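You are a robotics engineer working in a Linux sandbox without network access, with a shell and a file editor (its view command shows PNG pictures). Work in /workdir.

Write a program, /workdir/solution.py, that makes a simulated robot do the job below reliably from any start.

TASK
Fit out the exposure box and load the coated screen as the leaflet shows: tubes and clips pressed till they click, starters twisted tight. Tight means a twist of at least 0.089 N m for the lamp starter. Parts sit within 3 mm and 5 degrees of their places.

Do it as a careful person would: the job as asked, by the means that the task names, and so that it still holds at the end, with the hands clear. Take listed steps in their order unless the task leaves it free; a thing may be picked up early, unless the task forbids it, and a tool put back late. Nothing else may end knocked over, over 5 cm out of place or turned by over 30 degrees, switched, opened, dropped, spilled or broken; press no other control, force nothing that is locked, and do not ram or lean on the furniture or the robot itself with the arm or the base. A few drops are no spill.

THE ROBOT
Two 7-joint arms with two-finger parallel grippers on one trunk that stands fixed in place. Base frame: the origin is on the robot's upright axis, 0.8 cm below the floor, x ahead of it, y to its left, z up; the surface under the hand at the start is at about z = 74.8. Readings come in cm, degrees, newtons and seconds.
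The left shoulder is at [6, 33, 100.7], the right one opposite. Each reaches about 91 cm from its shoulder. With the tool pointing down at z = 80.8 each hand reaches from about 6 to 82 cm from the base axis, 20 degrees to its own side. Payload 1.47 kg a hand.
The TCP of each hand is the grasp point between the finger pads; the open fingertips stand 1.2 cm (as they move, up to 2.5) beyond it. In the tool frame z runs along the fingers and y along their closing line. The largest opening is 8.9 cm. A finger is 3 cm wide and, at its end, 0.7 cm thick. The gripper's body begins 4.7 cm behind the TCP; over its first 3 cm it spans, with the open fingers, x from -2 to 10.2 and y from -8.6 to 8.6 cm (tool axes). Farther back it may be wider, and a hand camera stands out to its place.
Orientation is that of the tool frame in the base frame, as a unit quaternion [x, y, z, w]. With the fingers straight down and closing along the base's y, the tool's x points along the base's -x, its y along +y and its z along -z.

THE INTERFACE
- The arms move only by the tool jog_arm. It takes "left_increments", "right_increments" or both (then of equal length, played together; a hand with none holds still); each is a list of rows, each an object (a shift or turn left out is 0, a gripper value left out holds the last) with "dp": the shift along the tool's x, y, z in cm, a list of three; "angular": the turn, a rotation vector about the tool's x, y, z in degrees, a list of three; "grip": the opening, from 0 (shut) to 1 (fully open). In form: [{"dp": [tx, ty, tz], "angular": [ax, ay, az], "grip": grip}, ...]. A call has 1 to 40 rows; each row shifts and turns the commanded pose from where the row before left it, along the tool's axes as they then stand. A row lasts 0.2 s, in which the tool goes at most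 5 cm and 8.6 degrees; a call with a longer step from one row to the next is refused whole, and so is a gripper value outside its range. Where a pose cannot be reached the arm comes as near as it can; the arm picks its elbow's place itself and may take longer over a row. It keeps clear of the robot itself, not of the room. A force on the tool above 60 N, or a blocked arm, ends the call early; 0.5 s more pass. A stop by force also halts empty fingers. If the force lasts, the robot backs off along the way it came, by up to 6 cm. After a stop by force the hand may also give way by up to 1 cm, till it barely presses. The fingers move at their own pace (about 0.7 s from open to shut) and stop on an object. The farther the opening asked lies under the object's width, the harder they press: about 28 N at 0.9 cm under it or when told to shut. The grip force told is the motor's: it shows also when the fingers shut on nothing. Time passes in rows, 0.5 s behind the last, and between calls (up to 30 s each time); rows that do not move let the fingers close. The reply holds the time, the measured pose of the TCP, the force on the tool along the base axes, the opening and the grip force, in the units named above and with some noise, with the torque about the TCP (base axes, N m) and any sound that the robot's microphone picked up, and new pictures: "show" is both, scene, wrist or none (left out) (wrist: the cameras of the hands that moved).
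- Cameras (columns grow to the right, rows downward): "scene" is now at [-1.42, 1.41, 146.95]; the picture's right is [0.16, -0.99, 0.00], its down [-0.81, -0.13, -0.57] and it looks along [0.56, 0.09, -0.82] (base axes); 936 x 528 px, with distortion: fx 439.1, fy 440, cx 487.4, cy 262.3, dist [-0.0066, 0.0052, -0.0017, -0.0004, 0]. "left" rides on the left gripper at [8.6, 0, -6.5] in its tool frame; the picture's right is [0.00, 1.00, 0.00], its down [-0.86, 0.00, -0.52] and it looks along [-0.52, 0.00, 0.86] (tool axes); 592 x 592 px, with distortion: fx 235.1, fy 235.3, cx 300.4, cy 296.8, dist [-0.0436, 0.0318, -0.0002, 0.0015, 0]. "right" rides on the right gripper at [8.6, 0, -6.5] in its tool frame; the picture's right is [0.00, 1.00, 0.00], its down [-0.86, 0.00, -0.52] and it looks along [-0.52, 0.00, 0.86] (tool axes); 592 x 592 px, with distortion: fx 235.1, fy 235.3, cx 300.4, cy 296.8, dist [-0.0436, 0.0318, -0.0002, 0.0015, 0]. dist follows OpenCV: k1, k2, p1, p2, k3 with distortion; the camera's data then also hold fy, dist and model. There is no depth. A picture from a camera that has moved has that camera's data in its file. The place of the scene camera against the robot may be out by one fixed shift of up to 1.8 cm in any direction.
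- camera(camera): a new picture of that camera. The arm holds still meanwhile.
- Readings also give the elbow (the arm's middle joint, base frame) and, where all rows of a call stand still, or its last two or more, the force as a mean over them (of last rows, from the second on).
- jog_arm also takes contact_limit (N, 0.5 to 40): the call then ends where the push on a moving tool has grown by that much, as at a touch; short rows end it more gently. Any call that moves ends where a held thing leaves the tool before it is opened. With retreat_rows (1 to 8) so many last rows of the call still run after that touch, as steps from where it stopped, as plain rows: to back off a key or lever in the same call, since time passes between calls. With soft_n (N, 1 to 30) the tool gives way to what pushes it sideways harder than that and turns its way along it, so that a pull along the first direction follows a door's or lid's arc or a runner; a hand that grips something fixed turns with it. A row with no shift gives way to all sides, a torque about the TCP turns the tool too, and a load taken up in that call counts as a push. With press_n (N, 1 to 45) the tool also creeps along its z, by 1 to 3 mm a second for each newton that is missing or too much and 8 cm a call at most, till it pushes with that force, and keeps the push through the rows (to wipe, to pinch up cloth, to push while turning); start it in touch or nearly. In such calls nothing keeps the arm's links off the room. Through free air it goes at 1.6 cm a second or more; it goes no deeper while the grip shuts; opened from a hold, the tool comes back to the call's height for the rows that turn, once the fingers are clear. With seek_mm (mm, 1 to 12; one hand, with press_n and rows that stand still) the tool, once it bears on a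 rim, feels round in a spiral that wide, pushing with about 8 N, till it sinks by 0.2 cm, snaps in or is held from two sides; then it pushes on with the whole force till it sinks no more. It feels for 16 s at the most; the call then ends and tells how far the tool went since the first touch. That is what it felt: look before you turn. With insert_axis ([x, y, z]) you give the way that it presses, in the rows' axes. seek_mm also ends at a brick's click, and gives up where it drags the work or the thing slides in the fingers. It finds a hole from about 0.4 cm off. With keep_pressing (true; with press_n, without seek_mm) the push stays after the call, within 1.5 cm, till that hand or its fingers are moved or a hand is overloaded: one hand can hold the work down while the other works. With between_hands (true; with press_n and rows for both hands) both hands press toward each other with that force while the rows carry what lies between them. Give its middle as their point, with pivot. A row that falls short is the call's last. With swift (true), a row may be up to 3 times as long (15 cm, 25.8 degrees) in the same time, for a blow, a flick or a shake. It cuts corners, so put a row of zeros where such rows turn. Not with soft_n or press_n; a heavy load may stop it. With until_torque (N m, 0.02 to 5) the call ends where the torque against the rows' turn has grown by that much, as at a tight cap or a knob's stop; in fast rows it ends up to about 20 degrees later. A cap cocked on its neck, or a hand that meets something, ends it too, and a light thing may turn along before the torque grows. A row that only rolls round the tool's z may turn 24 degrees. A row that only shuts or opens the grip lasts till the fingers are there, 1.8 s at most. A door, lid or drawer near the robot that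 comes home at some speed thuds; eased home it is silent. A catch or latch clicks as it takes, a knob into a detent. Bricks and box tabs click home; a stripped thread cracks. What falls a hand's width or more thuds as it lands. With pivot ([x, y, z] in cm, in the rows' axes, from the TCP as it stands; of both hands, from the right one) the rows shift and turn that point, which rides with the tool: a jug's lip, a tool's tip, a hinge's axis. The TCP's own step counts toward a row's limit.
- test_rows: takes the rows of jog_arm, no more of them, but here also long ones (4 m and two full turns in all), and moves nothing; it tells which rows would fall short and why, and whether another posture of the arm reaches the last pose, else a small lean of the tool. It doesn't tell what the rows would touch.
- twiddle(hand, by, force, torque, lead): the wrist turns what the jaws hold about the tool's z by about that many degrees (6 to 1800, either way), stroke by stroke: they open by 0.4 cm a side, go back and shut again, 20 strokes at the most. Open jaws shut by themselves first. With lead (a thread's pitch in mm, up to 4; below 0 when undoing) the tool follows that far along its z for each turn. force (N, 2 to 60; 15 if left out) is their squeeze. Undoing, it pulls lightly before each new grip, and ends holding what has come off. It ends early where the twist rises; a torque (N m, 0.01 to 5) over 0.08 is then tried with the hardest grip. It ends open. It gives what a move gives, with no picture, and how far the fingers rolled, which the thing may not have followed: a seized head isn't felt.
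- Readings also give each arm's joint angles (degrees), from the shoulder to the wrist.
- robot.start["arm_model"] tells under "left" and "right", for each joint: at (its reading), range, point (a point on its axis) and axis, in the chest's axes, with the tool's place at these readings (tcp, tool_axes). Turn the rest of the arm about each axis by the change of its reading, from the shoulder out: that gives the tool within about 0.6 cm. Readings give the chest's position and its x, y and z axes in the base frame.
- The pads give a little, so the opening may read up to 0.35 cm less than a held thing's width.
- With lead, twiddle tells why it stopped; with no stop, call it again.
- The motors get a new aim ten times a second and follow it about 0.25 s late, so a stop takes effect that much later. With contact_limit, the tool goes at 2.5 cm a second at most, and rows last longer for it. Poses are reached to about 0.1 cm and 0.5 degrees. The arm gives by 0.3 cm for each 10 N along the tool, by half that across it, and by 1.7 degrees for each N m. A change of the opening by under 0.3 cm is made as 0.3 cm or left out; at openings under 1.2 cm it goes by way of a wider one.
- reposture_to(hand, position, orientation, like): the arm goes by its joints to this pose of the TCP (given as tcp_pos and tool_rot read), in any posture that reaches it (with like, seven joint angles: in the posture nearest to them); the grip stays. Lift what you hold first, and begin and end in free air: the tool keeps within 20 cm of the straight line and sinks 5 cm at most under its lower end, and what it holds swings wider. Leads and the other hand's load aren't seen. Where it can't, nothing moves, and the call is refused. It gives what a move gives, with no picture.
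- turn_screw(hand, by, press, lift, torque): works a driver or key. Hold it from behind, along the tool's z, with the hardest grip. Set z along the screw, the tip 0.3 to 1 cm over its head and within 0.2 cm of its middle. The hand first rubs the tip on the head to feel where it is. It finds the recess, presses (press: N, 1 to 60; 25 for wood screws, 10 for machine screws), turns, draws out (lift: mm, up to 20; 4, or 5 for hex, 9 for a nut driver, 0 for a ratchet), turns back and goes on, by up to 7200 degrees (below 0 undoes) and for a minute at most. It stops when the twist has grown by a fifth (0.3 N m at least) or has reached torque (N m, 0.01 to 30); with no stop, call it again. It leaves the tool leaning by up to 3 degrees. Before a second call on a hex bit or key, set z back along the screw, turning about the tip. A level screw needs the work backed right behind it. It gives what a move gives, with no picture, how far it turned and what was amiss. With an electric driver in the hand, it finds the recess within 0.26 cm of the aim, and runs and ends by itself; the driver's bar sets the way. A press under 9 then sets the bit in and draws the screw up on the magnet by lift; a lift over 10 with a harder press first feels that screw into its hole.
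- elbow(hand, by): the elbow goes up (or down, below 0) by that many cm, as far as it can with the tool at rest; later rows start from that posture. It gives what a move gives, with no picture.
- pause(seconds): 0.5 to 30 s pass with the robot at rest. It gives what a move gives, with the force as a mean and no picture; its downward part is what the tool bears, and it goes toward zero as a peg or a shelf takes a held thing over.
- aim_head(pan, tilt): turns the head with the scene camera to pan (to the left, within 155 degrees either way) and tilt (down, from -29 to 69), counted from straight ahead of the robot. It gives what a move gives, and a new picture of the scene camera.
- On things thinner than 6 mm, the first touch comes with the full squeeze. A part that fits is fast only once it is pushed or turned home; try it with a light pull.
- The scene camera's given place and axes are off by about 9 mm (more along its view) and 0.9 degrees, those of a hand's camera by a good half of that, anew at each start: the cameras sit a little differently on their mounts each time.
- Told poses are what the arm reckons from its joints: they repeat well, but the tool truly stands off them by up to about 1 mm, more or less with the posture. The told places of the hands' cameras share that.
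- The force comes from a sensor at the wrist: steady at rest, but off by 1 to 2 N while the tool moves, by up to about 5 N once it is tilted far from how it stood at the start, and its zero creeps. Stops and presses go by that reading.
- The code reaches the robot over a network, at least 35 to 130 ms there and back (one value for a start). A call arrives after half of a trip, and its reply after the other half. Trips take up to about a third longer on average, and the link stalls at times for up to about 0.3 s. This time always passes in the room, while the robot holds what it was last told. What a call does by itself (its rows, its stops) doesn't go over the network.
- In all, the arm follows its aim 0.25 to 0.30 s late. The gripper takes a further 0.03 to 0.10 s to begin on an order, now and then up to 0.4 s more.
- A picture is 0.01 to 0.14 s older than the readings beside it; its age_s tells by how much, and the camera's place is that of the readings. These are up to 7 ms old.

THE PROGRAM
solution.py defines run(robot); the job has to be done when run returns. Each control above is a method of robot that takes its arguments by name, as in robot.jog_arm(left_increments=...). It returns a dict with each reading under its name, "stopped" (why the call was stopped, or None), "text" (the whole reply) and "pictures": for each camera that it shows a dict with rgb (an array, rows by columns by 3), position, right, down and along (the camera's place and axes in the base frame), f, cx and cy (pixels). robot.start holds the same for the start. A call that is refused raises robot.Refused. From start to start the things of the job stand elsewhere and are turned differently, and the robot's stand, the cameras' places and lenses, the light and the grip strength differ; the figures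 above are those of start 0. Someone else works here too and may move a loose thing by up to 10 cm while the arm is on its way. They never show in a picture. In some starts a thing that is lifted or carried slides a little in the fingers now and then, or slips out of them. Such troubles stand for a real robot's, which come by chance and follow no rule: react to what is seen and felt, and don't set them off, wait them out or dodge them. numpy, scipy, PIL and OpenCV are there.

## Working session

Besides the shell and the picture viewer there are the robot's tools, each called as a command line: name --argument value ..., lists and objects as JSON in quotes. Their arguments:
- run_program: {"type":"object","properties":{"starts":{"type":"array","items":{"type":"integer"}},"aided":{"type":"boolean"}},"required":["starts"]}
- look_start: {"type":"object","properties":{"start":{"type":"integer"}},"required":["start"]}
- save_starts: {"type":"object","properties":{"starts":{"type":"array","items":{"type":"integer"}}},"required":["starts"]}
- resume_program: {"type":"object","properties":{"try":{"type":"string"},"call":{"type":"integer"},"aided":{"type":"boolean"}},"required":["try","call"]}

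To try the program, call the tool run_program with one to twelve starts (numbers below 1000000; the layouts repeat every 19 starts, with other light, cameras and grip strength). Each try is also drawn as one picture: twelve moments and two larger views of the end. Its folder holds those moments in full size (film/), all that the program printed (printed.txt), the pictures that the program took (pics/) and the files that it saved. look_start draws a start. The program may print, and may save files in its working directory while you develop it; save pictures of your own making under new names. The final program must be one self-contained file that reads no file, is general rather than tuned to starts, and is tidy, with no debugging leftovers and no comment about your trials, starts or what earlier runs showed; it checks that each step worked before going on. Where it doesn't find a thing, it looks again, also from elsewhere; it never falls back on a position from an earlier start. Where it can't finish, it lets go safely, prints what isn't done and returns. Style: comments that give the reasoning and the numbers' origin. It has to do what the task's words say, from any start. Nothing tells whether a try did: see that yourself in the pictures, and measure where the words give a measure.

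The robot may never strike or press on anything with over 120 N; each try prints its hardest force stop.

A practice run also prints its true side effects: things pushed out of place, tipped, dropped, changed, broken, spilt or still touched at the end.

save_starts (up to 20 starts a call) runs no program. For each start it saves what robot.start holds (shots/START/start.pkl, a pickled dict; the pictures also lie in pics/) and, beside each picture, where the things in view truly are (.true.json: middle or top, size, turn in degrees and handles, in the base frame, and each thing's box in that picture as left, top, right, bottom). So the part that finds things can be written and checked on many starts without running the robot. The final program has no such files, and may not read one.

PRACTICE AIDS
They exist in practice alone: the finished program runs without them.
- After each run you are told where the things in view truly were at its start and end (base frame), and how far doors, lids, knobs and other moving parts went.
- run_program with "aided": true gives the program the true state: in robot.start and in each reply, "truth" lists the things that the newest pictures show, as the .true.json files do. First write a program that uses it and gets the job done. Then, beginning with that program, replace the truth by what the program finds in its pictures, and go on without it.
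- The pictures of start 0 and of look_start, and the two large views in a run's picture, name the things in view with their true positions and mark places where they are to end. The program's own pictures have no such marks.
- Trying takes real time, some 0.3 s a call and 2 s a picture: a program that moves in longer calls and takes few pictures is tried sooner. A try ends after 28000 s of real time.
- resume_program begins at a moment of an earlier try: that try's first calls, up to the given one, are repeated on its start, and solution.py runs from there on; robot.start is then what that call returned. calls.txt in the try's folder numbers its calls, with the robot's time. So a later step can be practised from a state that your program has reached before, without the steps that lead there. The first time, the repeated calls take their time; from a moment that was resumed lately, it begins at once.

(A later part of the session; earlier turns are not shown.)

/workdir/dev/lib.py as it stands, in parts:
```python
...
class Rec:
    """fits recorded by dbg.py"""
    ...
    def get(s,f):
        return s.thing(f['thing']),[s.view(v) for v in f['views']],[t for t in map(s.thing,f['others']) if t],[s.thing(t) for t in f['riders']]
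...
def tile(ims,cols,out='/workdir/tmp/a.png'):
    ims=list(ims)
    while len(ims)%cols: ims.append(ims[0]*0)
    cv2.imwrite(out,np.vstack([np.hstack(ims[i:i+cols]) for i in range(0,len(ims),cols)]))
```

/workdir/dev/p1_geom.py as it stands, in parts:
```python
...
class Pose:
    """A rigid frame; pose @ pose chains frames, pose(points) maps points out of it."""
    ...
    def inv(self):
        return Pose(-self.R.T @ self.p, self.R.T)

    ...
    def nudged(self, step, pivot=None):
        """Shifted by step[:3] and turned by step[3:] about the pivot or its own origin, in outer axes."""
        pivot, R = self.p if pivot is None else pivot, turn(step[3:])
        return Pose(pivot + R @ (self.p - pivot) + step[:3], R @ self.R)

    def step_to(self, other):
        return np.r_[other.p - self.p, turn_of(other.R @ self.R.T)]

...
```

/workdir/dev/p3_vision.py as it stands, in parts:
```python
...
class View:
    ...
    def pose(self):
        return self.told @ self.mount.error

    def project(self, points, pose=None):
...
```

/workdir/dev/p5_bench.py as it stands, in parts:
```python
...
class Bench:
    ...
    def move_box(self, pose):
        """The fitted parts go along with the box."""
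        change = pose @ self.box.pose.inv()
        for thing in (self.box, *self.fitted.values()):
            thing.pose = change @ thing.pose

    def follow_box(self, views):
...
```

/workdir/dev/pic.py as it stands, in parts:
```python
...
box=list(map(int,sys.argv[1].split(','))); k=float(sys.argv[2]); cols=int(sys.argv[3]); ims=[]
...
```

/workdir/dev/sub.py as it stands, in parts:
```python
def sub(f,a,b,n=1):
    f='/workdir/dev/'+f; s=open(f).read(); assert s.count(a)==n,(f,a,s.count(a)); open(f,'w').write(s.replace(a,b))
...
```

```bash
cd /workdir && cat dev/sub.py dev/lib.py dev/pic.py dev/slips.py; for s in 20 23 25 27 28 29 31 33; do echo == $s; grep -c . data/025_start$s/log.txt; grep -n "TROUBLE\|=====" data/025_start$s/log.txt | cut -c1-110 | head -16; done
```

```text
def sub(f,a,b,n=1):
    f='/workdir/dev/'+f; s=open(f).read(); assert s.count(a)==n,(f,a,s.count(a)); open(f,'w').write(s.replace(a,b))
def between(f,a,b,new):
    """replace from the start of a up to (not including) b"""
    f='/workdir/dev/'+f; s=open(f).read(); assert s.count(a)==1,(f,a,s.count(a)); i=s.index(a); j=s.index(b,i+1) if b else len(s); open(f,'w').write(s[:i]+new+s[j:])
import os,glob,json,pickle
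_d=os.path.dirname(os.path.abspath(__file__))
def source(upto=99): return ''.join(open(f).read() for f in sorted(glob.glob(_d+'/p[0-9]*_*.py')) if int(os.path.basename(f)[1])<=upto)
exec(compile(source(),'all_src','exec'))
from tools import grid
np.set_printoptions(linewidth=200,precision=2,suppress=True)
TC=Pose([8.6,0,-6.5],np.array([[0,1,0],[-0.8557,0,-0.5175],[-0.5175,0,0.8557]]).T)
def loadview(path,mount=None,width=8.88):
    d=json.load(open(path+'.json')); d['rgb']=cv2.imread(path+'.png')[...,::-1]
    v=View(d,mount)
    if 'scene' not in path:
        v.tool=v.told@TC.inv(); v.hand=[Thing(gripper(width),v.tool)]
    return v
def draw(view,things,others=(),k=2,crop=None,flip=True):
    im=cv2.resize(view.rgb[...,::-1].astype(np.uint8),None,fx=k,fy=k,interpolation=cv2.INTER_CUBIC)
    for t in things:
        l,n,p=outline(t,view,[o for o in list(others)+list(things) if o is not t])
        for q in view.project(t.pose(l)): cv2.circle(im,(int(round((q[0]+0.5)*k-0.5)),int(round((q[1]+0.5)*k-0.5))),1,(0,0,255),-1)
    if crop:
        c=view.project(things[0].pose(things[0].hull.middle))*k; im=cv2.getRectSubPix(im,(crop,crop),(float(c[0]),float(c[1])))
    return np.ascontiguousarray(im[::-1,::-1]) if flip else im
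def shapefit(make,par,free,pose,views,mount=None,psig=(1,1,1,1e-3,1e-3,3),reaches=(6,4,3,2,2,2),others=(),calfit=True):
    """dev: fit shape parameters too (make(par)->solids); edge points ride with their solid's scaled coordinates"""
    from scipy.optimize import least_squares
    par=dict(par)
    for reach in reaches:
        sol=make(par); th=Thing(sol,pose); F=[]
        for v in views:
            l,n,p=outline(th,v,others)
            if not len(l): continue
            px=v.project(pose(l)); off,cl=find_edges(v,px,n,p,reach)
            D=np.array([np.abs(s.distance(l))+(0 if s.paint>PLAIN else 9)+_edgedist(s,l) for s in sol]); own=D.argmin(0)
            F.append((v,l,n,px+off[:,None]*n,cl,own))
        e0=mount.error if mount else None
        def un(x):
            q=dict(par); q.update({k:par[k]+x[12+i] for i,k in enumerate(free)})
            return q,pose.nudged(x[:6]*psig),(e0.nudged(x[6:12]*calfit) if mount else None)
        def res(x):
            q,ps,e=un(x); s2=make(q); out=[]
            for v,l,n,ed,cl,own in F:
                l2=l.copy()
                for j in np.unique(own):
                    a,b=sol[j],s2[j]; m=own==j; rel=(l[m]-a.middle); sc=np.tile(b.half/a.half,(m.sum(),1))
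                    if getattr(a,'bore',0):
                        inner=np.hypot(rel[:,0],rel[:,1])<(a.bore+a.radius)/2; sc[inner,:2]=b.bore/a.bore
                    l2[m]=b.middle+rel*sc
                out.append(((v.project(ps(l2),v.told@e if e is not None and v.mount is mount else None)-ed)*n).sum(1)*cl)
            return np.concatenate(out+[x*0.3])
        r=least_squares(res,np.zeros(12+len(free)),loss='cauchy',f_scale=0.2*reach,max_nfev=15)
        par,pose,e=un(r.x)
        if mount: mount.error=e
    print('n',len(r.fun),'med|res| %.2f'%np.median(np.abs(r.fun)),'pose',pose.p,'yaw %.2f'%pose.yaw,pose.axis, *(('cal',mount.error.p,turn_of(mount.error.R)) if mount else ()))
    print({k:round(float(par[k]),2) for k in free})
    return par,pose
def _edgedist(s,l):
    if isinstance(s,Block):
        q=np.sort(np.abs(np.abs(l-s.middle)-s.half),1); return q[:,1]
    return 0
def cal0(side):
    p,R,_=pickle.load(open(_d+'/../tmp/cal6.pkl','rb'))[0,side]; m=Mount(); m.error=Pose(p,R); return m
def ortho(v,pose,w,h,res=0.05):
    a=(np.arange(int(w/res))+0.5)*res-w/2; b=(np.arange(int(h/res))+0.5)*res-h/2
    Pn=pose(np.stack([*np.meshgrid(a,-b),np.zeros((len(b),len(a)))],-1)); m=v.project(Pn).astype(np.float32)
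    return cv2.remap(v.rgb[...,::-1].astype(np.uint8),m,None,cv2.INTER_CUBIC)
def gridded(v,pose,w,h,res):
    im=ortho(v,pose,w,h,res)
    for x in range(-int(w/2),int(w/2)+1):
        for y in range(-int(h/2),int(h/2)+1):
            cv2.circle(im,(int((x+w/2)/res),int((h/2-y)/res)),2 if x%5==0 and y%5==0 else 0,(0,0,255),-1)
    return im

def survey_views(s):
    LOG,T=pickle.load(open(_d+f'/../data/{s}/log.pkl','rb'))
    fs=sorted(g[:-4] for g in glob.glob(_d+f'/../data/{s}/*.png') if '000_' not in g)
    M={'left':Mount(),'right':Mount()}; V={'left':[],'right':[]}
    for f in fs[1:]:
        side=f.split('_')[-1]; V[side].append(loadview(f,M[side]))
    return loadview(fs[0]),V,T
KINDS={k.name:k for k in (BOX,)+ORDER}
def from_truth(t):
    k=KINDS[t['name']]; c=vec(*t['centre']); h=t['foot_top_z'][1]-t['foot_top_z'][0]
    if k is TUBE or (k is STARTER and h<3.3): return k.at(flat(c,t['yaw'])@lying())
    if k is STARTER: return k.at(flat(c))
    th=k.at(Pose()); return k.at(flat(c-th.hull.middle,t['yaw']))

class Rec:
    """fits recorded by dbg.py"""
    def __init__(s,run):
        s.dir=run if os.path.isdir(run) else _d+'/../data/'+run
        s.fits=pickle.load(open(s.dir+'/fits.pkl','rb'))
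        s.pics=sorted((g[:-4] for g in glob.glob(s.dir+'/pics/*.png') if '/000_' not in g),key=lambda g:int(os.path.basename(g).split('_')[0]))
    def thing(s,t):
        K=dict(KINDS,leaflet=LEAFLET); return K[t[0]].at(Pose(t[1],t[2])) if t[0] else None
    def view(s,v):
        i,w,p,R,hand=v; m=Mount(); m.error=Pose(p,R); view=loadview(s.pics[i-1],m,w); view.tool=Pose(*hand[0][1:])
        view.hand=[Thing(gripper(w),view.tool)]+[s.thing(t) for t in hand[1:]]; view.path=s.pics[i-1]; return view
    def get(s,f):
        return s.thing(f['thing']),[s.view(v) for v in f['views']],[t for t in map(s.thing,f['others']) if t],[s.thing(t) for t in f['riders']]
def terr(f,thing):
    T=f['truth']; c=thing.pose(thing.hull.middle); C=[t for t in T if t['name']==thing.kind.name]
    return min((c-t['centre'] for t in C),key=norm) if C else np.full(3,np.nan)
def show(view,things,others=(),k=2,reach=2,box=None):
    im=cv2.resize(view.rgb[...,::-1].astype(np.uint8),None,fx=k,fy=k,interpolation=cv2.INTER_CUBIC)
    for t in things:
        l,n,p=outline(t,view,list(others)+list(things))
        if not len(l): continue
        px=view.project(t.pose(l)); off,cl=find_edges(view,px,n,p,reach)
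        for q,nn,o,c in zip(px,n,off,cl):
            cv2.circle(im,tuple(((q+.5)*k).astype(int)),1,(0,255,0) if c>.5 and abs(o)<1 else (0,0,255),-1)
    return im if box is None else im[int(box[1]*k):int(box[3]*k),int(box[0]*k):int(box[2]*k)]
def tile(ims,cols,out='/workdir/tmp/a.png'):
    ims=list(ims)
    while len(ims)%cols: ims.append(ims[0]*0)
    cv2.imwrite(out,np.vstack([np.hstack(ims[i:i+cols]) for i in range(0,len(ims),cols)]))
"""pic.py run box k cols n1 n2 ... : pictures by p-number, with the last fit made on each drawn in"""
import sys; sys.path.insert(0,'/workdir/dev')
from lib import *
box=list(map(int,sys.argv[1].split(','))); k=float(sys.argv[2]); cols=int(sys.argv[3]); ims=[]
for a in sys.argv[4:]:
    if '_' in a: R=Rec(a); continue
    n=int(a); F=[f for f in R.fits if f['views'][-1][0]==n and f['who']!='review']
    G=[f for f in F if f['who']!='follow_box'] or F
    if G:
        f=max(G,key=lambda f:f['result'][2]); t,V,O,Ri=R.get(f); im=show(V[-1],[t.at(Pose(*f['result'][:2]))],O+Ri,k,box=box)
    else: im=show(loadview(R.pics[n-1]),[],k=k,box=box)
    im=np.ascontiguousarray(im); cv2.putText(im,a,(3,14),0,0.5,(0,255,255),1); ims.append(im)
tile(ims,cols)
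import sys; sys.path.insert(0,'/workdir/dev')
from lib import *
for d in sorted(glob.glob(f'/workdir/data/{sys.argv[1]}_start*')):
    R=Rec(d); last=-1; n=0
    for f in R.fits:
        if f['who']=='measure_grasp' and f['n']!=last:
            last=f['n']; n+=1; t=R.thing(f['thing']); tool=Pose(*f['views'][0][4][0][1:]); e=terr(f,t)@tool.R
            e2=terr(f,t.at(Pose(*f['result'][:2])))@tool.R
            if max(norm(e),norm(e2))>0.22: print(d[-7:],f['n'],t.kind.name,'prior',e,'after',e2,'%.2f'%f['result'][2])
    print(d[-7:],n)
== 20
436
28:[34 90 p15]  ===== lamp tube
83:[167 302 p27]  ===== lamp starter
168:[418 698 p48]  ===== acrylic pane
188:[459 764 p55]  ===== pane clip
210:[502 845 p61]   TROUBLE the pane clip is not where it was
276:[607 1038 p78]   TROUBLE the pane clip is not where it was
290:[623 1082 p83]   TROUBLE something is in the hand's way
321:[674 1163 p93]   TROUBLE the box is not where it was
348:[718 1233 p100]  ===== coated screen
359:[735 1258 p104]   TROUBLE the box is not where it was
379:[760 1314 p110]   TROUBLE there is no free way for the arm
406:    L('=====', kind.name); return _fit_all(s, kind)
== 23
411
28:[35 91 p15]  ===== lamp tube
83:[184 313 p27]  ===== lamp starter
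137:[339 555 p40]  ===== acrylic pane
157:[382 618 p47]  ===== pane clip
183:[435 704 p53]   TROUBLE the pane clip is not where it was
269:[631 996 p72]  ===== coated screen
289:[665 1043 p79]  ===== pressure pad
301:[684 1078 p83]   TROUBLE the box is not where it was
319:[712 1137 p89]   TROUBLE the box is not where it was
337:[738 1196 p95]   TROUBLE the box is not where it was
355:[764 1261 p101]   TROUBLE the box is not where it was
373:[790 1321 p107]   TROUBLE the box is not where it was
391:[817 1375 p113]   TROUBLE the box is not where it was
409:[843 1436 p119]   TROUBLE the box is not where it was
== 25
466
30:[35 93 p17]  ===== lamp tube
85:[154 278 p29]  ===== lamp starter
89:[158 293 p31]   TROUBLE the lamp starter is not where it was
215:[504 865 p64]  ===== acrylic pane
235:[542 924 p71]  ===== pane clip
327:[790 1303 p91]  ===== coated screen
347:[825 1351 p98]  ===== pressure pad
365:[875 1426 p104]    TROUBLE the box is not where it was
384:[898 1481 p110]   TROUBLE the box is not where it was
400:[924 1535 p116]   TROUBLE the box is not where it was
416:[950 1590 p122]   TROUBLE the box is not where it was
432:[976 1644 p128]   TROUBLE the box is not where it was
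448:[1001 1695 p134]   TROUBLE the box is not where it was
464:[1023 1747 p140]   TROUBLE the box is not where it was
== 27
401
28:[34 90 p15]  ===== lamp tube
83:[160 293 p27]  ===== lamp starter
133:[324 552 p40]  ===== acrylic pane
153:[361 612 p47]    TROUBLE the acrylic pane is not in its place
181:[407 689 p57]  ===== pane clip
229:[506 861 p67]   TROUBLE the pane clip is not where it was
280:[603 1014 p78]  ===== coated screen
293:[622 1052 p83]   TROUBLE the box is not where it was
311:[649 1113 p90]   TROUBLE the box is not where it was
337:[694 1195 p100]    TROUBLE the box is not where it was
371:    L('=====', kind.name); return _fit_all(s, kind)
== 28
401
28:[33 88 p15]  ===== lamp tube
83:[165 296 p27]  ===== lamp starter
203:[525 896 p51]   TROUBLE the lamp starter is not where it was
234:[598 1032 p59]  ===== acrylic pane
254:[636 1094 p66]  ===== pane clip
339:[777 1345 p86]   TROUBLE the box is not where it was
371:    L('=====', kind.name); return _fit_all(s, kind)
== 29
2307
28:[33 87 p15]  ===== lamp tube
83:[153 274 p27]  ===== lamp starter
155:[369 623 p45]   TROUBLE the lamp starter is not where it was
165:[380 665 p49]   TROUBLE the lamp starter is not where it was
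272:[665 1232 p97]   TROUBLE the lamp starter is not where it was
334:[841 1523 p113]  ===== acrylic pane
337:[845 1536 p114]   TROUBLE the acrylic pane is not where it was
364:[889 1606 p124]  ===== pane clip
392:[943 1702 p131]   TROUBLE the box is not where it was
422:[992 1799 p139]   TROUBLE the box is not where it was
439:[1018 1856 p145]   TROUBLE the box is not where it was
456:[1044 1913 p151]   TROUBLE the box is not where it was
486:[1091 2011 p159]   TROUBLE the box is not where it was
653:[1269 2248 p172]   TROUBLE the pane clip does not go home
886:[1446 2483 p185]   TROUBLE the pane clip does not go home
1113:[1618 2712 p198]   TROUBLE the pane clip does not go home
== 31
7
7:[5 13 p3]   TROUBLE the exposure box is not to be seen
== 33
365
28:[34 90 p15]  ===== lamp tube
83:[149 272 p27]  ===== lamp starter
129:[296 469 p39]  ===== acrylic pane
149:[332 524 p46]  ===== pane clip
241:[545 855 p66]  ===== coated screen
261:[578 902 p73]  ===== pressure pad
280:[623 964 p79]  ===== steel weight
285:[627 974 p81]   TROUBLE the steel weight is not where it was
294:[636 1003 p85]   TROUBLE the steel weight is not where it was
303:[645 1031 p89]   TROUBLE the steel weight is not where it was
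335:    L('=====', kind.name); return _fit_all(s, kind)
```

```bash
cd /workdir && sed -n 149,300p data/025_start33/log.txt | cut -c1-200
```

```text
[332 524 p46]  ===== pane clip
[332 524 p46]  pick pane clip@[ 68.26 -12.35  75.08] opt(right c0.0 lean0 op3.4 [ 68.26 -12.35  75.08])
[335 539 p47]   fit pane clip 1 step [-0.01  0.03 -0.01  0.67  0.85  0.  ] share 0.85 err [ 0.07 -0.03  0.03]
[337 544 p48]   fit pane clip 1 step [-0.07 -0.02  0.   -0.17  0.79  0.  ] share 0.76 err [-0.   -0.04  0.03]
[337 544 p48]   fit pane clip 2 step [-0.01  0.01 -0.01 -0.49  3.65  0.01] share 0.81 err [ 0.05 -0.02  0.02]
[345 552 p48]   close_on right pane clip@[ 68.18 -12.33  75.07] 
[346 553 p48]    => w 1.81 F [ 0.6 -0.1  0.3] j [14. 49.  6. 76. -5. 55.  6.]
[347 554 p48]  place opt(right c0.0 lean0 op3.4 [45.55 20.36 81.17]) P[ 11.   -13.1    6.72]
[349 559 p49]   in hand pane clip step [-0.05  0.   -0.01] [-0.  -0.1  0. ] share 0.70 was err [-0.01 -0.    0.01] now err [-0.04 -0.04  0.02]
[349 559 p49]   fit exposure box 1 step [ 0.   -0.04  0.05 -0.    0.    0.06] share 0.59 err [ 0.01 -0.05 -0.  ]
[351 562 p50]   in hand pane clip step [0.02 0.   0.01] [-0. -0.  0.] share 0.57 was err [-0.03 -0.14  0.02] now err [-0.02 -0.12  0.02]
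[351 562 p50]   fit exposure box 2 step [ 0.    0.01  0.01 -0.   -0.   -0.06] share 0.56 err [ 0.01 -0.03  0.01]
[355 566 p50]   seat_clip right P[45.54 20.33 84.29]
[355 566 p50]    press P[45.54 20.33 84.29] 3.00
[359 571 p50]     => 0.97 F [-1.79 -2.5   3.7 ] click False
[359 571 p50]    feel_for_hole right 12.00
[360 574 p50]     STOPPED jog_arm  it sank and bears again, or is held from two sides; the commanded pos
[360 574 p50]     TEXT the right tool went since the first touch: [-0.08, -0.11, -0.89]
[360 574 p50]     seek: ['the right tool went since the first touch: [-0.08, -0.11, -0.89]', 'stopped in row 3 (right hand): it sank and bears again, or is held from two sides; the commanded pose is n
[361 575 p50]    press P[45.54 20.33 84.29] 45.00
[374 591 p50]     heard: snap
[374 591 p50]     => -0.05 F [-3.11 -3.62 20.29] click True
[374 591 p50]    => True off [-0.16 -0.14 -0.05] F [-3.11 -3.62 20.29] M [-0.04  0.01  0.01] 
[381 600 p50]  pick pane clip@[60.15 -7.35 75.05] opt(left c0.0 lean0 op3.4 [60.15 -7.35 75.05])
[384 618 p51]   fit pane clip 1 step [-0.09  0.01 -0.   -0.23  1.03  0.  ] share 0.90 err [-0.02 -0.04 -0.  ]
[386 623 p52]   fit pane clip 1 step [-0.03  0.06 -0.    0.72  0.73  0.  ] share 0.84 err [-0.06 -0.   -0.  ]
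[386 623 p52]   fit pane clip 2 step [-0.01  0.   -0.01  1.05  1.66  0.02] share 0.89 err [-0.04 -0.02 -0.01]
[394 630 p52]   close_on left pane clip@[60.03 -7.29 75.04] 
[395 632 p52]    => w 1.76 F [ 0.   -0.19  0.1 ] j [ 29.  54.  13.  68. -12.  59.  13.]
[396 633 p52]  place opt(left c0.0 lean0 op3.4 [71.63 22.9  81.23]) P[11.   13.1   6.72]
[398 637 p53]   in hand pane clip step [-0.02 -0.   -0.  ] [ 0. -0.  0.] share 1.00 was err [-0.11  0.02 -0.02] now err [-0.13  0.02 -0.02]
[398 637 p53]   fit exposure box 1 step [-0.18  0.03 -0.03 -0.   -0.   -0.09] share 0.66 err [-0.17 -0.   -0.02]
[400 640 p54]   in hand pane clip step [0.03 0.01 0.01] [-0.  0. -0.] share 0.71 was err [-0.06  0.   -0.06] now err [-0.04 -0.01 -0.07]
[400 640 p54]   fit exposure box 2 step [-0.03 -0.01 -0.02  0.   -0.    0.  ] share 0.68 err [-0.2  -0.01 -0.03]
[404 644 p54]   seat_clip left P[71.47 22.89 84.21]
[404 644 p54]    press P[71.47 22.89 84.21] 3.00
[414 656 p54]     => 0.09 F [1.4  0.69 3.  ] click False
[414 656 p54]    press P[71.47 22.89 84.21] 45.00
[430 676 p54]     heard: snap
[430 676 p54]     => -0.05 F [-3.72  1.2  26.09] click True
[430 676 p54]    => True off [ 0.08  0.03 -0.05] F [-3.72  1.2  26.09] M [-0.02  0.22  0.05] 
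[437 684 p54]  pick pane clip@[66.69 -6.93 75.06] opt(left c1.0 lean12 op3.4 [66.69 -6.93 75.06])
[439 692 p55]   fit pane clip 1 step [-0.17 -0.02 -0.    0.06  0.06 -0.  ] share 0.75 err [-0.08 -0.05  0.01]
[441 698 p56]   fit pane clip 1 step [ 0.    0.09 -0.    0.02  0.25  0.  ] share 0.72 err [-0.08  0.04  0.  ]
[441 698 p56]   fit pane clip 2 step [ 0.03 -0.03  0.04  1.51  0.78  0.  ] share 0.89 err [-0.03 -0.01  0.04]
[449 705 p56]   close_on left pane clip@[66.55 -6.89 75.09] 
[450 706 p56]    => w 1.81 F [-0.1  -0.11  0.  ] j [ 27.  56.  11.  68. -13.  46.  11.]
[451 708 p56]  place opt(left c1.0 lean12 op3.4 [69.28 44.8  81.19]) P[-11.    13.1    6.72]
[453 714 p57]   in hand pane clip step [-0. -0.  0.] [ 0.  -0.1  0. ] share 0.79 was err [-0.02 -0.01  0.01] now err [-0.03 -0.    0.  ]
[453 714 p57]   fit exposure box 1 step [ 0.06 -0.03  0.    0.    0.    0.1 ] share 0.65 err [-0.14 -0.05 -0.03]
[455 717 p58]   in hand pane clip step [ 0.01 -0.    0.01] [0. 0. 0.] share 0.95 was err [ 0.02  0.   -0.02] now err [ 0.03  0.   -0.02]
[455 717 p58]   fit exposure box 2 step [-0.   -0.    0.02  0.    0.    0.03] share 0.62 err [-0.14 -0.05 -0.02]
[459 721 p58]   seat_clip left P[69.22 44.76 84.5 ]
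[459 721 p58]    press P[69.22 44.76 84.5 ] 3.00
[470 734 p58]     => 0.10 F [1.2 0.3 4. ] click False
[470 734 p58]    press P[69.22 44.76 84.5 ] 45.00
[476 742 p58]     heard: snap
[476 742 p58]     => -0.02 F [-2.2  0.1 11.8] click True
[476 742 p58]    => True off [ 0.08  0.03 -0.02] F [-2.2  0.1 11.8] M [-0.02  0.11  0.04] 
[483 750 p58]  pick pane clip@[ 57.63 -16.85  74.95] opt(right c1.3 lean12 op3.4 [ 57.63 -16.85  74.95])
[486 763 p59]   fit pane clip 1 step [-0.05  0.03 -0.01  0.69  1.3   0.29] share 0.78 err [-0.   -0.04 -0.03] tilt 17
[488 768 p60]   fit pane clip 1 step [ 0.01 -0.05 -0.01  0.93  0.44  0.09] share 0.80 err [ 0.02 -0.11 -0.05] tilt 17
[488 768 p60]   fit pane clip 2 step [-0.01  0.03 -0.04 -1.28  0.67  0.2 ] share 0.80 err [ 0.02 -0.05 -0.08] tilt 17
[496 776 p60]   close_on right pane clip@[ 57.59 -16.85  74.89] 
[497 777 p60]    => w 1.76 F [-0.4 -0.1 -0.1] j [ 12.  28.   1. 113.  20.  40. -89.]
[498 779 p60]  set_down opt(right c0.0 lean0 op3.4 [60.15 -7.35 75.05])
[500 783 p61]   in hand pane clip step [-0.07  0.   -0.02] [-0.  -0.1 -0. ] share 0.62 was err [-0.03  0.01  0.  ] tilt 4 now err [-0.09 -0.03  0.02] tilt 4
[502 787 p62]   in hand pane clip step [-0.    0.01  0.  ] [-0. -0. -0.] share 0.62 was err [-0.04 -0.02 -0.03] tilt 4 now err [-0.04 -0.03 -0.03] tilt 4
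[506 791 p62]   press P[60.24 -7.3  78.08] 1.50
[511 797 p62]    => 0.16 F [ 0.2  -0.69  2.3 ] click False
[513 799 p62]  pick pane clip@[60.23 -7.32 75.21] opt(left c0.0 lean0 op3.4 [60.23 -7.32 75.21])
[517 814 p63]   fit pane clip 1 step [ 0.08  0.02 -0.   -0.41  0.77 -0.  ] share 0.88 err [0.01 0.01 0.16]
[519 819 p64]   fit pane clip 1 step [-0.05 -0.01 -0.02  0.06  0.46  0.  ] share 0.75 err [-0.04 -0.02  0.14]
[519 819 p64]   fit pane clip 2 step [-0.05  0.01 -0.09  0.89  2.09  0.01] share 0.89 err [-0.05 -0.02  0.05]
[527 827 p64]   close_on left pane clip@[60.21 -7.3  75.1 ] 
[528 828 p64]    => w 1.76 F [-0.1  0.   0.1] j [ 29.  54.  12.  68. -11.  59.  12.]
[529 829 p64]  place opt(left c0.0 lean0 op3.4 [43.24 42.2  81.2 ]) P[-11.   -13.1    6.72]
[531 835 p65]   in hand pane clip step [-0.03  0.   -0.01] [-0. -0.  0.] share 0.62 was err [-0.08 -0.01 -0.06] now err [-0.11 -0.02 -0.05]
[531 835 p65]   fit exposure box 1 step [ 0.14 -0.01  0.01  0.    0.   -0.07] share 0.68 err [ 0.01 -0.06 -0.  ]
[533 838 p66]   in hand pane clip step [0.01 0.   0.  ] [-0.  0. -0.] share 0.60 was err [-0.09 -0.07  0.02] now err [-0.08 -0.07  0.01]
[533 838 p66]   fit exposure box 2 step [-0.01  0.    0.    0.   -0.    0.  ] share 0.67 err [-0.   -0.06  0.  ]
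[537 842 p66]   seat_clip left P[43.4  42.22 84.18]
[537 842 p66]    press P[43.4  42.22 84.18] 3.00
[541 847 p66]     => 0.97 F [-2.1  -0.51  4.41] click False
[541 847 p66]    feel_for_hole left 12.00
[542 852 p66]     STOPPED jog_arm  it sank and bears again, or is held from two sides; the commanded pos
[542 852 p66]     heard: snap
[542 852 p66]     TEXT the left tool went since the first touch: [-0.11, -0.01, -0.98]
[542 852 p66]     seek: ['the left tool went since the first touch: [-0.11, -0.01, -0.98]', 'heard: snap', 'stopped in row 3 (left hand): it sank and bears again, or is held from two sides; the comman
[543 852 p66]    press P[43.4  42.22 84.18] 45.00
[543 852 p66]     => -0.02 F [0.69 0.19 0.3 ] click True
[543 852 p66]    => True off [-0.11 -0.01 -0.02] F [0.69 0.19 0.3 ] M [-0.01 -0.    0.05] 
[545 855 p66]  ===== coated screen
[545 855 p66]  pick coated screen@[75.39 78.37 75.07] opt(left c1.9 lean15 op4.1 [75.39 78.37 75.07])
[547 860 p67]   fit coated screen 1 step [-0.03 -0.07  0.01 -0.34  0.33 -0.35] share 0.88 err [-0.04 -0.09 -0.02]
[549 865 p68]   fit coated screen 1 step [ 0.06 -0.02  0.02 -0.93 -0.25  0.35] share 0.81 err [ 0.01 -0.1  -0.  ]
[549 865 p68]   fit coated screen 2 step [ 0.01  0.03  0.08  0.44 -0.22 -0.03] share 0.83 err [ 0.02 -0.08  0.07]
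[556 872 p68]   close_on left coated screen@[75.43 78.31 75.17] 
[557 873 p68]    => w 2.52 F [-0.3  -0.61 -0.1 ] j [-28.  61. -20.  60.  10.  49.  36.]
[559 875 p69]   in hand coated screen step [0.04 0.01 0.01] [ 0.9 -0.3 -0.1] share 0.70 was err [-0.04 -0.19  0.29] tilt 1 now err [-0.02 -0.09  0.1 ] tilt 1
[559 875 p69]  place opt(left c3.3 lean15 op4.1 [57.44 32.54 81.2 ]) P[0.  0.  0.5]
[561 880 p70]   in hand coated screen step [0.   0.02 0.01] [ 0.7 -0.2  0.1] share 0.77 was err [-0.01 -0.05  0.09] tilt 1 now err [ 0.02 -0.05 -0.1 ] tilt 1
[561 880 p70]   fit exposure box 1 step [-0.06  0.02 -0.01  0.   -0.   -0.06] share 0.67 err [-0.07 -0.04 -0.01]
[563 883 p71]   in hand coated screen step [-0.03 -0.    0.  ] [-0.1 -0.1 -0.1] share 0.86 was err [ 0.02 -0.07 -0.08] tilt 1 now err [-0.02 -0.07 -0.06] tilt 1
[563 883 p71]   fit exposure box 2 step [ 0.03  0.    0.01  0.   -0.    0.08] share 0.63 err [-0.04 -0.04  0.01]
[564 885 p71]   lay_in left P[55.95 46.29 84.43]
[564 885 p71]    press P[55.95 46.29 84.43] 3.00
[570 892 p71]     => 0.06 F [1.4 0.7 5.4] click False
[570 892 p71]    => True off [-0.05  0.01  0.06] F [1.4 0.7 5.4] M [-0.01  0.36 -0.05] 
[575 898 p71]   check_laid left coated screen@[57.4  32.56 81.21] P[-0.   0.   0.5]
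[578 902 p73]    fit exposure box 2 step [ 0.01  0.    0.03 -0.   -0.    0.03] share 0.57 err [-0.03 -0.04  0.04]
[578 902 p73]    fit coated screen 2 step [-0.07  0.02 -0.02 -0.26  0.8   0.08] share 0.97 err [ 0.06 -0.01  0.02]
[578 902 p73]  ===== pressure pad
[578 902 p73]  pick pressure pad@[83.85  0.09 75.07] opt(left c6.1 lean50 op3.2 [83.85  0.09 75.07])
[581 910 p74]   fit pressure pad 1 step [-0.07 -0.03  0.   -0.87  0.03  0.03] share 0.87 err [ 0.01 -0.05  0.07] tilt 2
[583 914 p75]   fit pressure pad 1 step [-0.02 -0.04  0.01 -0.7   0.1   0.04] share 0.89 err [-0.01 -0.06  0.08] tilt 2
[583 914 p75]   fit pressure pad 2 step [ 0.    0.04  0.02  0.56  0.15 -0.05] share 0.87 err [-0.   -0.05  0.1 ] tilt 2
[591 922 p75]   close_on left pressure pad@[83.76  0.06 75.11] 
[592 923 p75]    => w 1.60 F [ 0.4  -0.31  0.5 ] j [ 41.  70. -29.  60. -10.  11.  49.]
[593 925 p75]  place opt(left c4.6 lean52 op3.2 [57.34 32.58 81.41]) P[0.   0.   0.17]
[595 930 p76]   in hand pressure pad step [ 0.    0.01 -0.  ] [-0.1 -0.   0. ] share 0.70 was err [ 0.03 -0.04  0.11] tilt 1 now err [ 0.02 -0.04  0.12] tilt 1
[595 930 p76]   fit exposure box 1 step [-0.03  0.03 -0.01  0.    0.    0.01] share 0.73 err [-0.05 -0.01  0.03]
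[597 933 p77]   in hand pressure pad step [0.01 0.   0.  ] [ 0. -0. -0.] share 0.71 was err [0.   0.05 0.08] now err [0.   0.05 0.08]
[597 933 p77]   fit exposure box 2 step [-0.01  0.02  0.1   0.    0.    0.  ] share 0.68 err [-0.06  0.01  0.13]
[601 938 p77]   lay_in left P[57.17 34.05 87.85]
[601 938 p77]    press P[57.17 34.05 87.85] 3.00
[616 956 p77]     => -0.12 F [-0.4  -0.51  6.4 ] click False
[616 956 p77]    => True off [-0.01  0.01 -0.12] F [-0.4  -0.51  6.4 ] M [ 0.22  0.12 -0.04] 
[620 961 p77]   check_laid left pressure pad@[57.31 32.63 81.53] P[ 0.   -0.    0.17]
[623 964 p79]    fit exposure box 2 step [-0.03  0.03  0.1  -0.    0.    0.04] share 0.48 err [-0.09  0.04  0.25]
[623 964 p79]    fit pressure pad 2 step [ 0.06 -0.05  0.04 -0.4   0.26  0.27] share 0.47 err [ 0.05 -0.07  0.5 ]
[623 964 p79]  ===== steel weight
[623 964 p79]  pick steel weight@[65.9   0.69 75.16] opt(left c0.0 lean0 op4.0 [65.9   0.69 75.16])
[625 970 p80]   fit steel weight 1 step [-0.08  0.12 -0.    0.16  0.41  0.  ] share 0.45 err [ 0.04 -0.    0.08]
[627 974 p81]   fit steel weight 1 step [-0.02 -0.   -0.    0.17 -0.71 -0.  ] share 0.47 err [-0.04 -0.    0.08]
[627 974 p81]   fit steel weight 2 step [ 0.    0.01 -0.03 -0.03  0.63  0.01] share 0.44 err [-0.01  0.01  0.05]
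[627 974 p81]   TROUBLE the steel weight is not where it was
[627 974 p81]  empty_hands
[627 974 p81]  look_again steel weight
[634 995 p84]   review  
[634 995 p84]    fit steel weight 3 step [-0.06  0.05  0.11  0.1  -0.8   0.01] share 0.64 err [-0.04 -0.07  0.16]
[634 995 p84]    find steel weight 1 [0.59 0.33 0.33 0.3  0.24 0.24 0.23]
[634 995 p84]    => wei[65.3  8.7 75.2] wei[65.8  0.8 75.3]
[634 995 p84]  pick steel weight@[65.83  0.8  75.26] opt(left c0.0 lean0 op4.0 [65.83  0.8  75.26])
[636 1003 p85]   fit steel weight 1 step [-0.01 -0.03 -0.01  0.54  0.32 -0.  ] share 0.45 err [ 0.04 -0.06  0.18]
[636 1003 p85]   TROUBLE the steel weight is not where it was
[636 1003 p85]  empty_hands
[636 1003 p85]  look_again steel weight
[643 1023 p88]   review  
[643 1023 p88]    fit steel weight 3 step [ 0.02  0.   -0.01  0.06 -0.89  0.01] share 0.62 err [-0.03 -0.07  0.15]
[643 1023 p88]    find steel weight 1 [0.57 0.33 0.29 0.27 0.27 0.26 0.22]
[643 1023 p88]    => wei[65.3  8.7 75.2] wei[65.8  0.8 75.2]
```

```bash
cd /workdir && export OMP_NUM_THREADS=1 OPENBLAS_NUM_THREADS=1 && python3 - <<'E'
import sys; sys.path.insert(0,'dev')
from sub import *
sub('p5_bench.py','''        change = pose @ self.box.pose.inv()
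        for thing in (self.box, *self.fitted.values()):
            thing.pose = change @ thing.pose
''','''        step, pivot = self.box.pose.step_to(pose), self.box.pose.p
        for thing in (self.box, *self.fitted.values()):
            thing.pose = thing.pose.nudged(step, pivot)
''')
E
python3 dev/pic.py 150,100,450,400 2.6 2 025_start33 80 81
```

```text
(no output)
```

View /workdir/tmp/a.png

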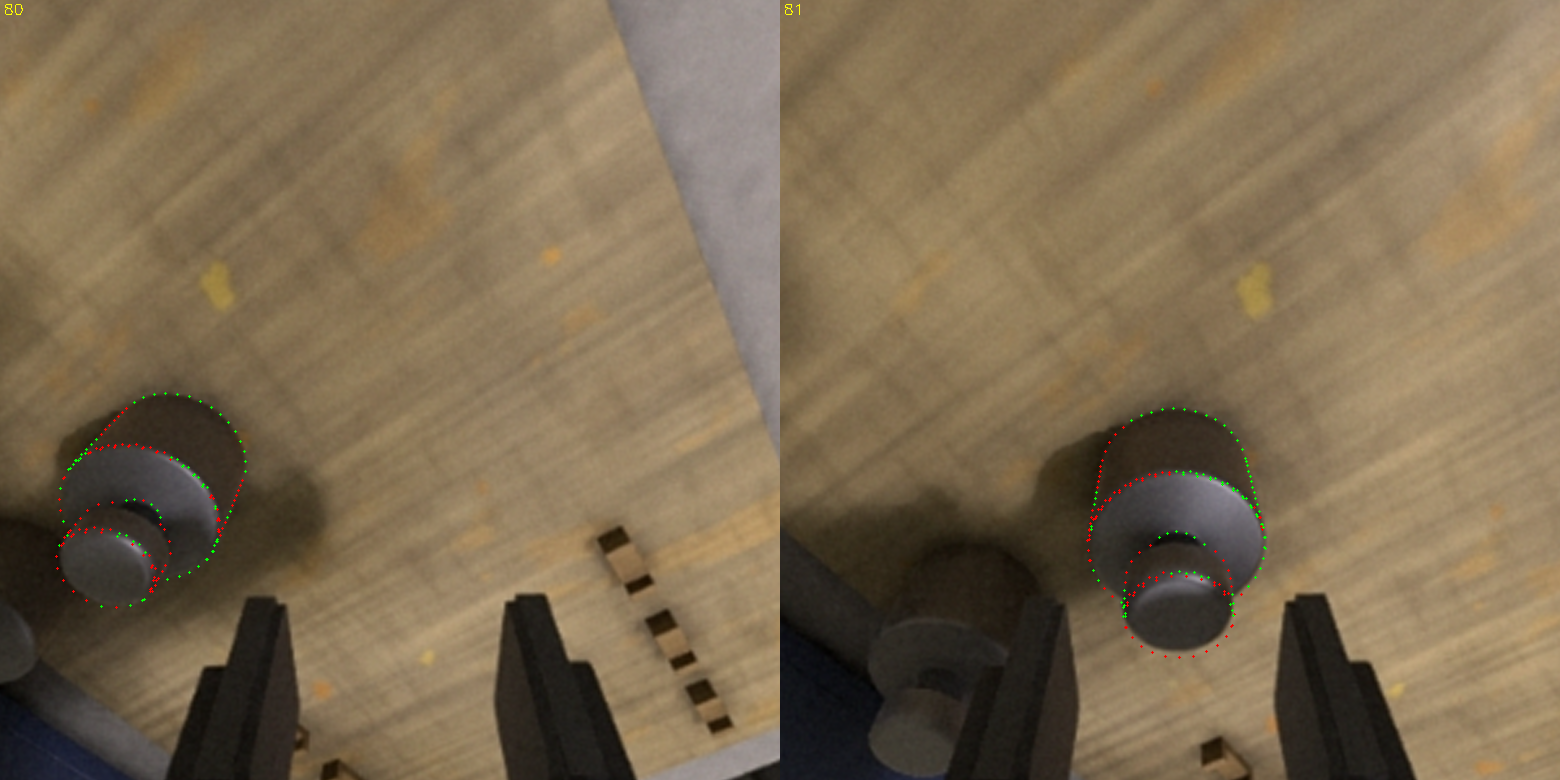

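```bash
cd /workdir && export OMP_NUM_THREADS=1 OPENBLAS_NUM_THREADS=1 && cat > /tmp/w1.py <<'E'
import sys; sys.path.insert(0,'/workdir/dev')
from lib import *
R=Rec('025_start33')
F=[f for f in R.fits if f['thing'][0]=='steel weight' and f['n']>620]
V={}
for f in F:
    t,vs,O,_=R.get(f)
    print(f['n'],f['who'],[v[0] for v in f['views']],t.pose.p,f['result'][2])
    for v,raw in zip(vs,f['views']): V[raw[0]]=v
print([t for t in F[0]['truth'] if 'weight' in t['name']])
ims=[]
t=R.thing(F[0]['thing']); t.pose=Pose(*F[2]['result'][:2])
for i in sorted(V)[:8]:
    v=V[i]; c=v.project(t.pose([0,0,3.5])); 
    im=cv2.getRectSubPix(v.rgb[...,::-1].copy(),(130,130),tuple(map(float,c)))
    im=255*(im/255)**0.6
    ims.append(cv2.resize(im,None,fx=3,fy=3,interpolation=cv2.INTER_CUBIC))
tile(ims,4)
E
python3 /tmp/w1.py
```

```text
625 locate [80] [65.9   0.69 75.16] 0.4516548028553234
627 locate [81] [65.82  0.81 75.16] 0.46671290613710875
627 locate [80, 81] [65.79  0.8  75.15] 0.44282900328135616
634 review [82, 83, 84] [65.37  8.69 75.13] 0.6401880032996391
636 locate [85] [65.83  0.8  75.26] 0.44789494751481446
643 review [86, 87, 88] [65.31  8.74 75.24] 0.6170805042356418
645 locate [89] [65.32  8.74 75.23] 0.3906705737255029
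652 review [90, 91, 92] [65.83  0.8  75.23] 0.7039562684044692
683 review [93, 94, 95, 96, 97, 101, 102, 103, 104] [65.84  0.74 75.28] 0.627035466969218
[{'name': 'steel weight', 'centre': [65.3, 8.8, 78.2], 'size': [4.4, 4.4, 6.3], 'yaw': 94.0, 'tilt': 0, 'foot_top_z': [75.1, 81.4]}, {'name': 'steel weight', 'centre': [65.8, 0.8, 78.2], 'size': [4.4, 4.4, 6.3], 'yaw': 94.0, 'tilt': 0, 'foot_top_z': [75.1, 81.4]}][ WARN:0@1.337] global loadsave.cpp:1063 imwrite_ Unsupported depth image for selected encoder is fallbacked to CV_8U.
```

View /workdir/tmp/a.png

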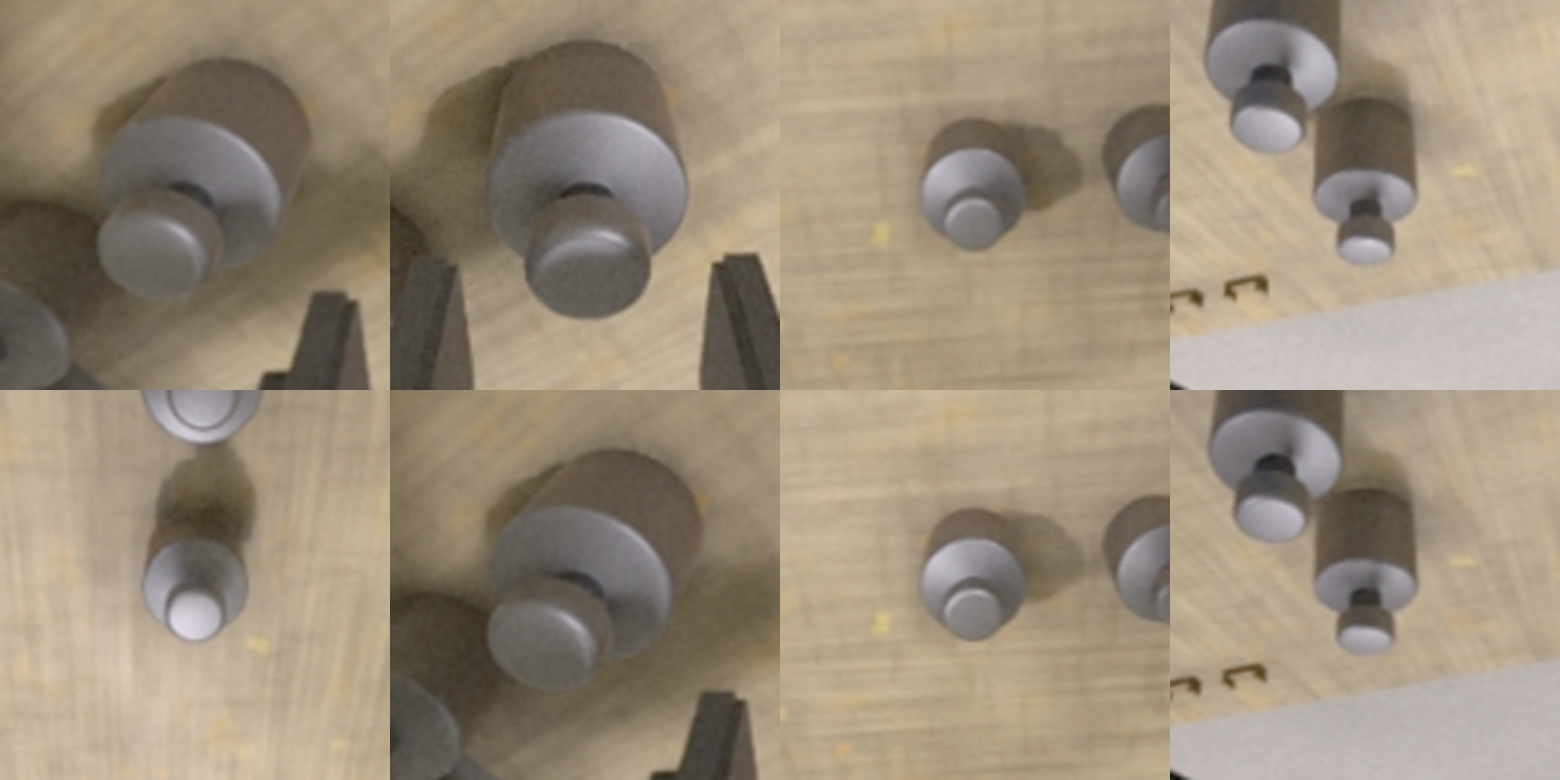

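```bash
cd /workdir && for s in 20 23 25 27 28 29; do echo == $s; grep -n -B2 -A0 "TROUBLE the \(pane clip\|lamp starter\|acrylic pane\) is not" data/025_start$s/log.txt | grep -v TROUBLE | grep -v "^--" | cut -c1-170 | head -14; done
```

```text
== 20
208-[500 840 p60]   fit pane clip 1 step [ 0.06  0.14  0.   -0.1  -0.26 -0.  ] share 0.53 err [ 0.13 -0.12  0.17] tilt 21
209-[502 845 p61]   fit pane clip 1 step [-0.01  0.06 -0.01 -0.14  1.23  0.  ] share 0.43 err [ 0.14 -0.06  0.17] tilt 21
274-[605 1033 p77]   fit pane clip 1 step [-0.21 -0.03  0.   -0.3   0.14 -0.04] share 0.67 err [-0.08 -0.04  0.03] tilt 21
275-[607 1038 p78]   fit pane clip 1 step [0. 0. 0. 0. 0. 0.] share 0.00 err [-0.08 -0.04  0.03] tilt 21
== 23
181-[433 699 p52]   fit pane clip 1 step [-0.07  0.03 -0.   -0.29  1.04 -0.  ] share 0.90 err [0.03 0.   0.04]
182-[435 704 p53]   fit pane clip 1 step [0. 0. 0. 0. 0. 0.] share 0.00 err [-6.88 -6.    0.04]
== 25
87-[156 288 p30]   fit lamp starter 1 step [ 0.03  0.05 -0.   -0.13 -0.12  0.  ] share 0.94 err [0.06 0.03 0.07]
88-[158 293 p31]   fit lamp starter 1 step [-0.22 -0.01  0.   -0.3   0.09  0.  ] share 0.08 err [-1.46  4.31  0.77] tilt 90
== 27
151-[361 612 p47]    fit exposure box 2 step [ 0.03 -0.04 -0.01 -0.   -0.   -0.05] share 0.60 err [ 0.04  0.01 -0.  ]
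152-[361 612 p47]    fit acrylic pane 2 step [ 0.01 -0.09  0.26 -0.87 -0.35  0.09] share 0.80 err [0.04 0.04 0.01] tilt 1
227-[504 855 p66]   fit pane clip 1 step [-0.1  -0.06 -0.01 -0.15 -0.55  0.  ] share 0.73 err [-0.08 -0.03  0.02]
228-[506 861 p67]   fit pane clip 1 step [ 0.02 -0.04 -0.   -0.29  0.01  0.  ] share 0.37 err [-0.05 -0.06  0.02]
== 28
201-[523 890 p50]   fit lamp starter 1 step [ 0.05 -0.02  0.01 -0.01  0.08  0.01] share 0.90 err [ 0.03  0.01 -0.06] tilt 90
202-[525 896 p51]   fit lamp starter 1 step [ 0.14 -0.4   0.   -0.    0.02 -0.05] share 0.09 err [-6.33 -7.   -0.06] tilt 90
== 29
153-[365 608 p44]  pick lamp starter@[45.54 56.18 76.99] opt(left c2.7 lean0 op3.7 [45.54 56.18 76.99])
154-[369 623 p45]   fit lamp starter 1 step [-0.03  0.19 -0.   -0.01  0.12  0.15] share 0.44 err [-0.09 -0.03 -0.02] tilt 90
163-[376 644 p48]  pick lamp starter@[26.77 36.89 76.  ] opt(right c2.3 lean15 op3.7 [26.77 36.89 76.  ])
164-[380 665 p49]   fit lamp starter 1 step [-0.61  0.44  0.   -0.17 -0.03 -1.48] share 0.39 err [-19.44 -19.07  -1.  ] tilt 90
270-[663 1227 p96]   fit lamp starter 1 step [-0.13  0.43 -0.01 -0.02  0.38  0.33] share 0.50 err [-0.04  0.02  0.03] tilt 90
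271-[665 1232 p97]   fit lamp starter 1 step [-0.04 -0.01 -0.   -0.02  0.29  0.02] share 0.43 err [-0.09  0.01  0.02] tilt 90
335-[841 1523 p113]  pick acrylic pane@[40.45 65.78 75.34] opt(left c0.2 lean0 op2.8 [40.45 65.78 75.34])
336-[845 1536 p114]   fit acrylic pane 1 step [ 0.02 -0.12 -0.02  0.41 -0.56  0.08] share 0.44 err [-0.04 -0.15 -0.03]
```

```bash
cd /workdir && export OMP_NUM_THREADS=1 OPENBLAS_NUM_THREADS=1 && python3 dev/pic.py 130,170,470,430 1.5 3 025_start20 60 61 77 78 025_start27 66 67 025_start29 45 49 97
```

```text
(no output)
```

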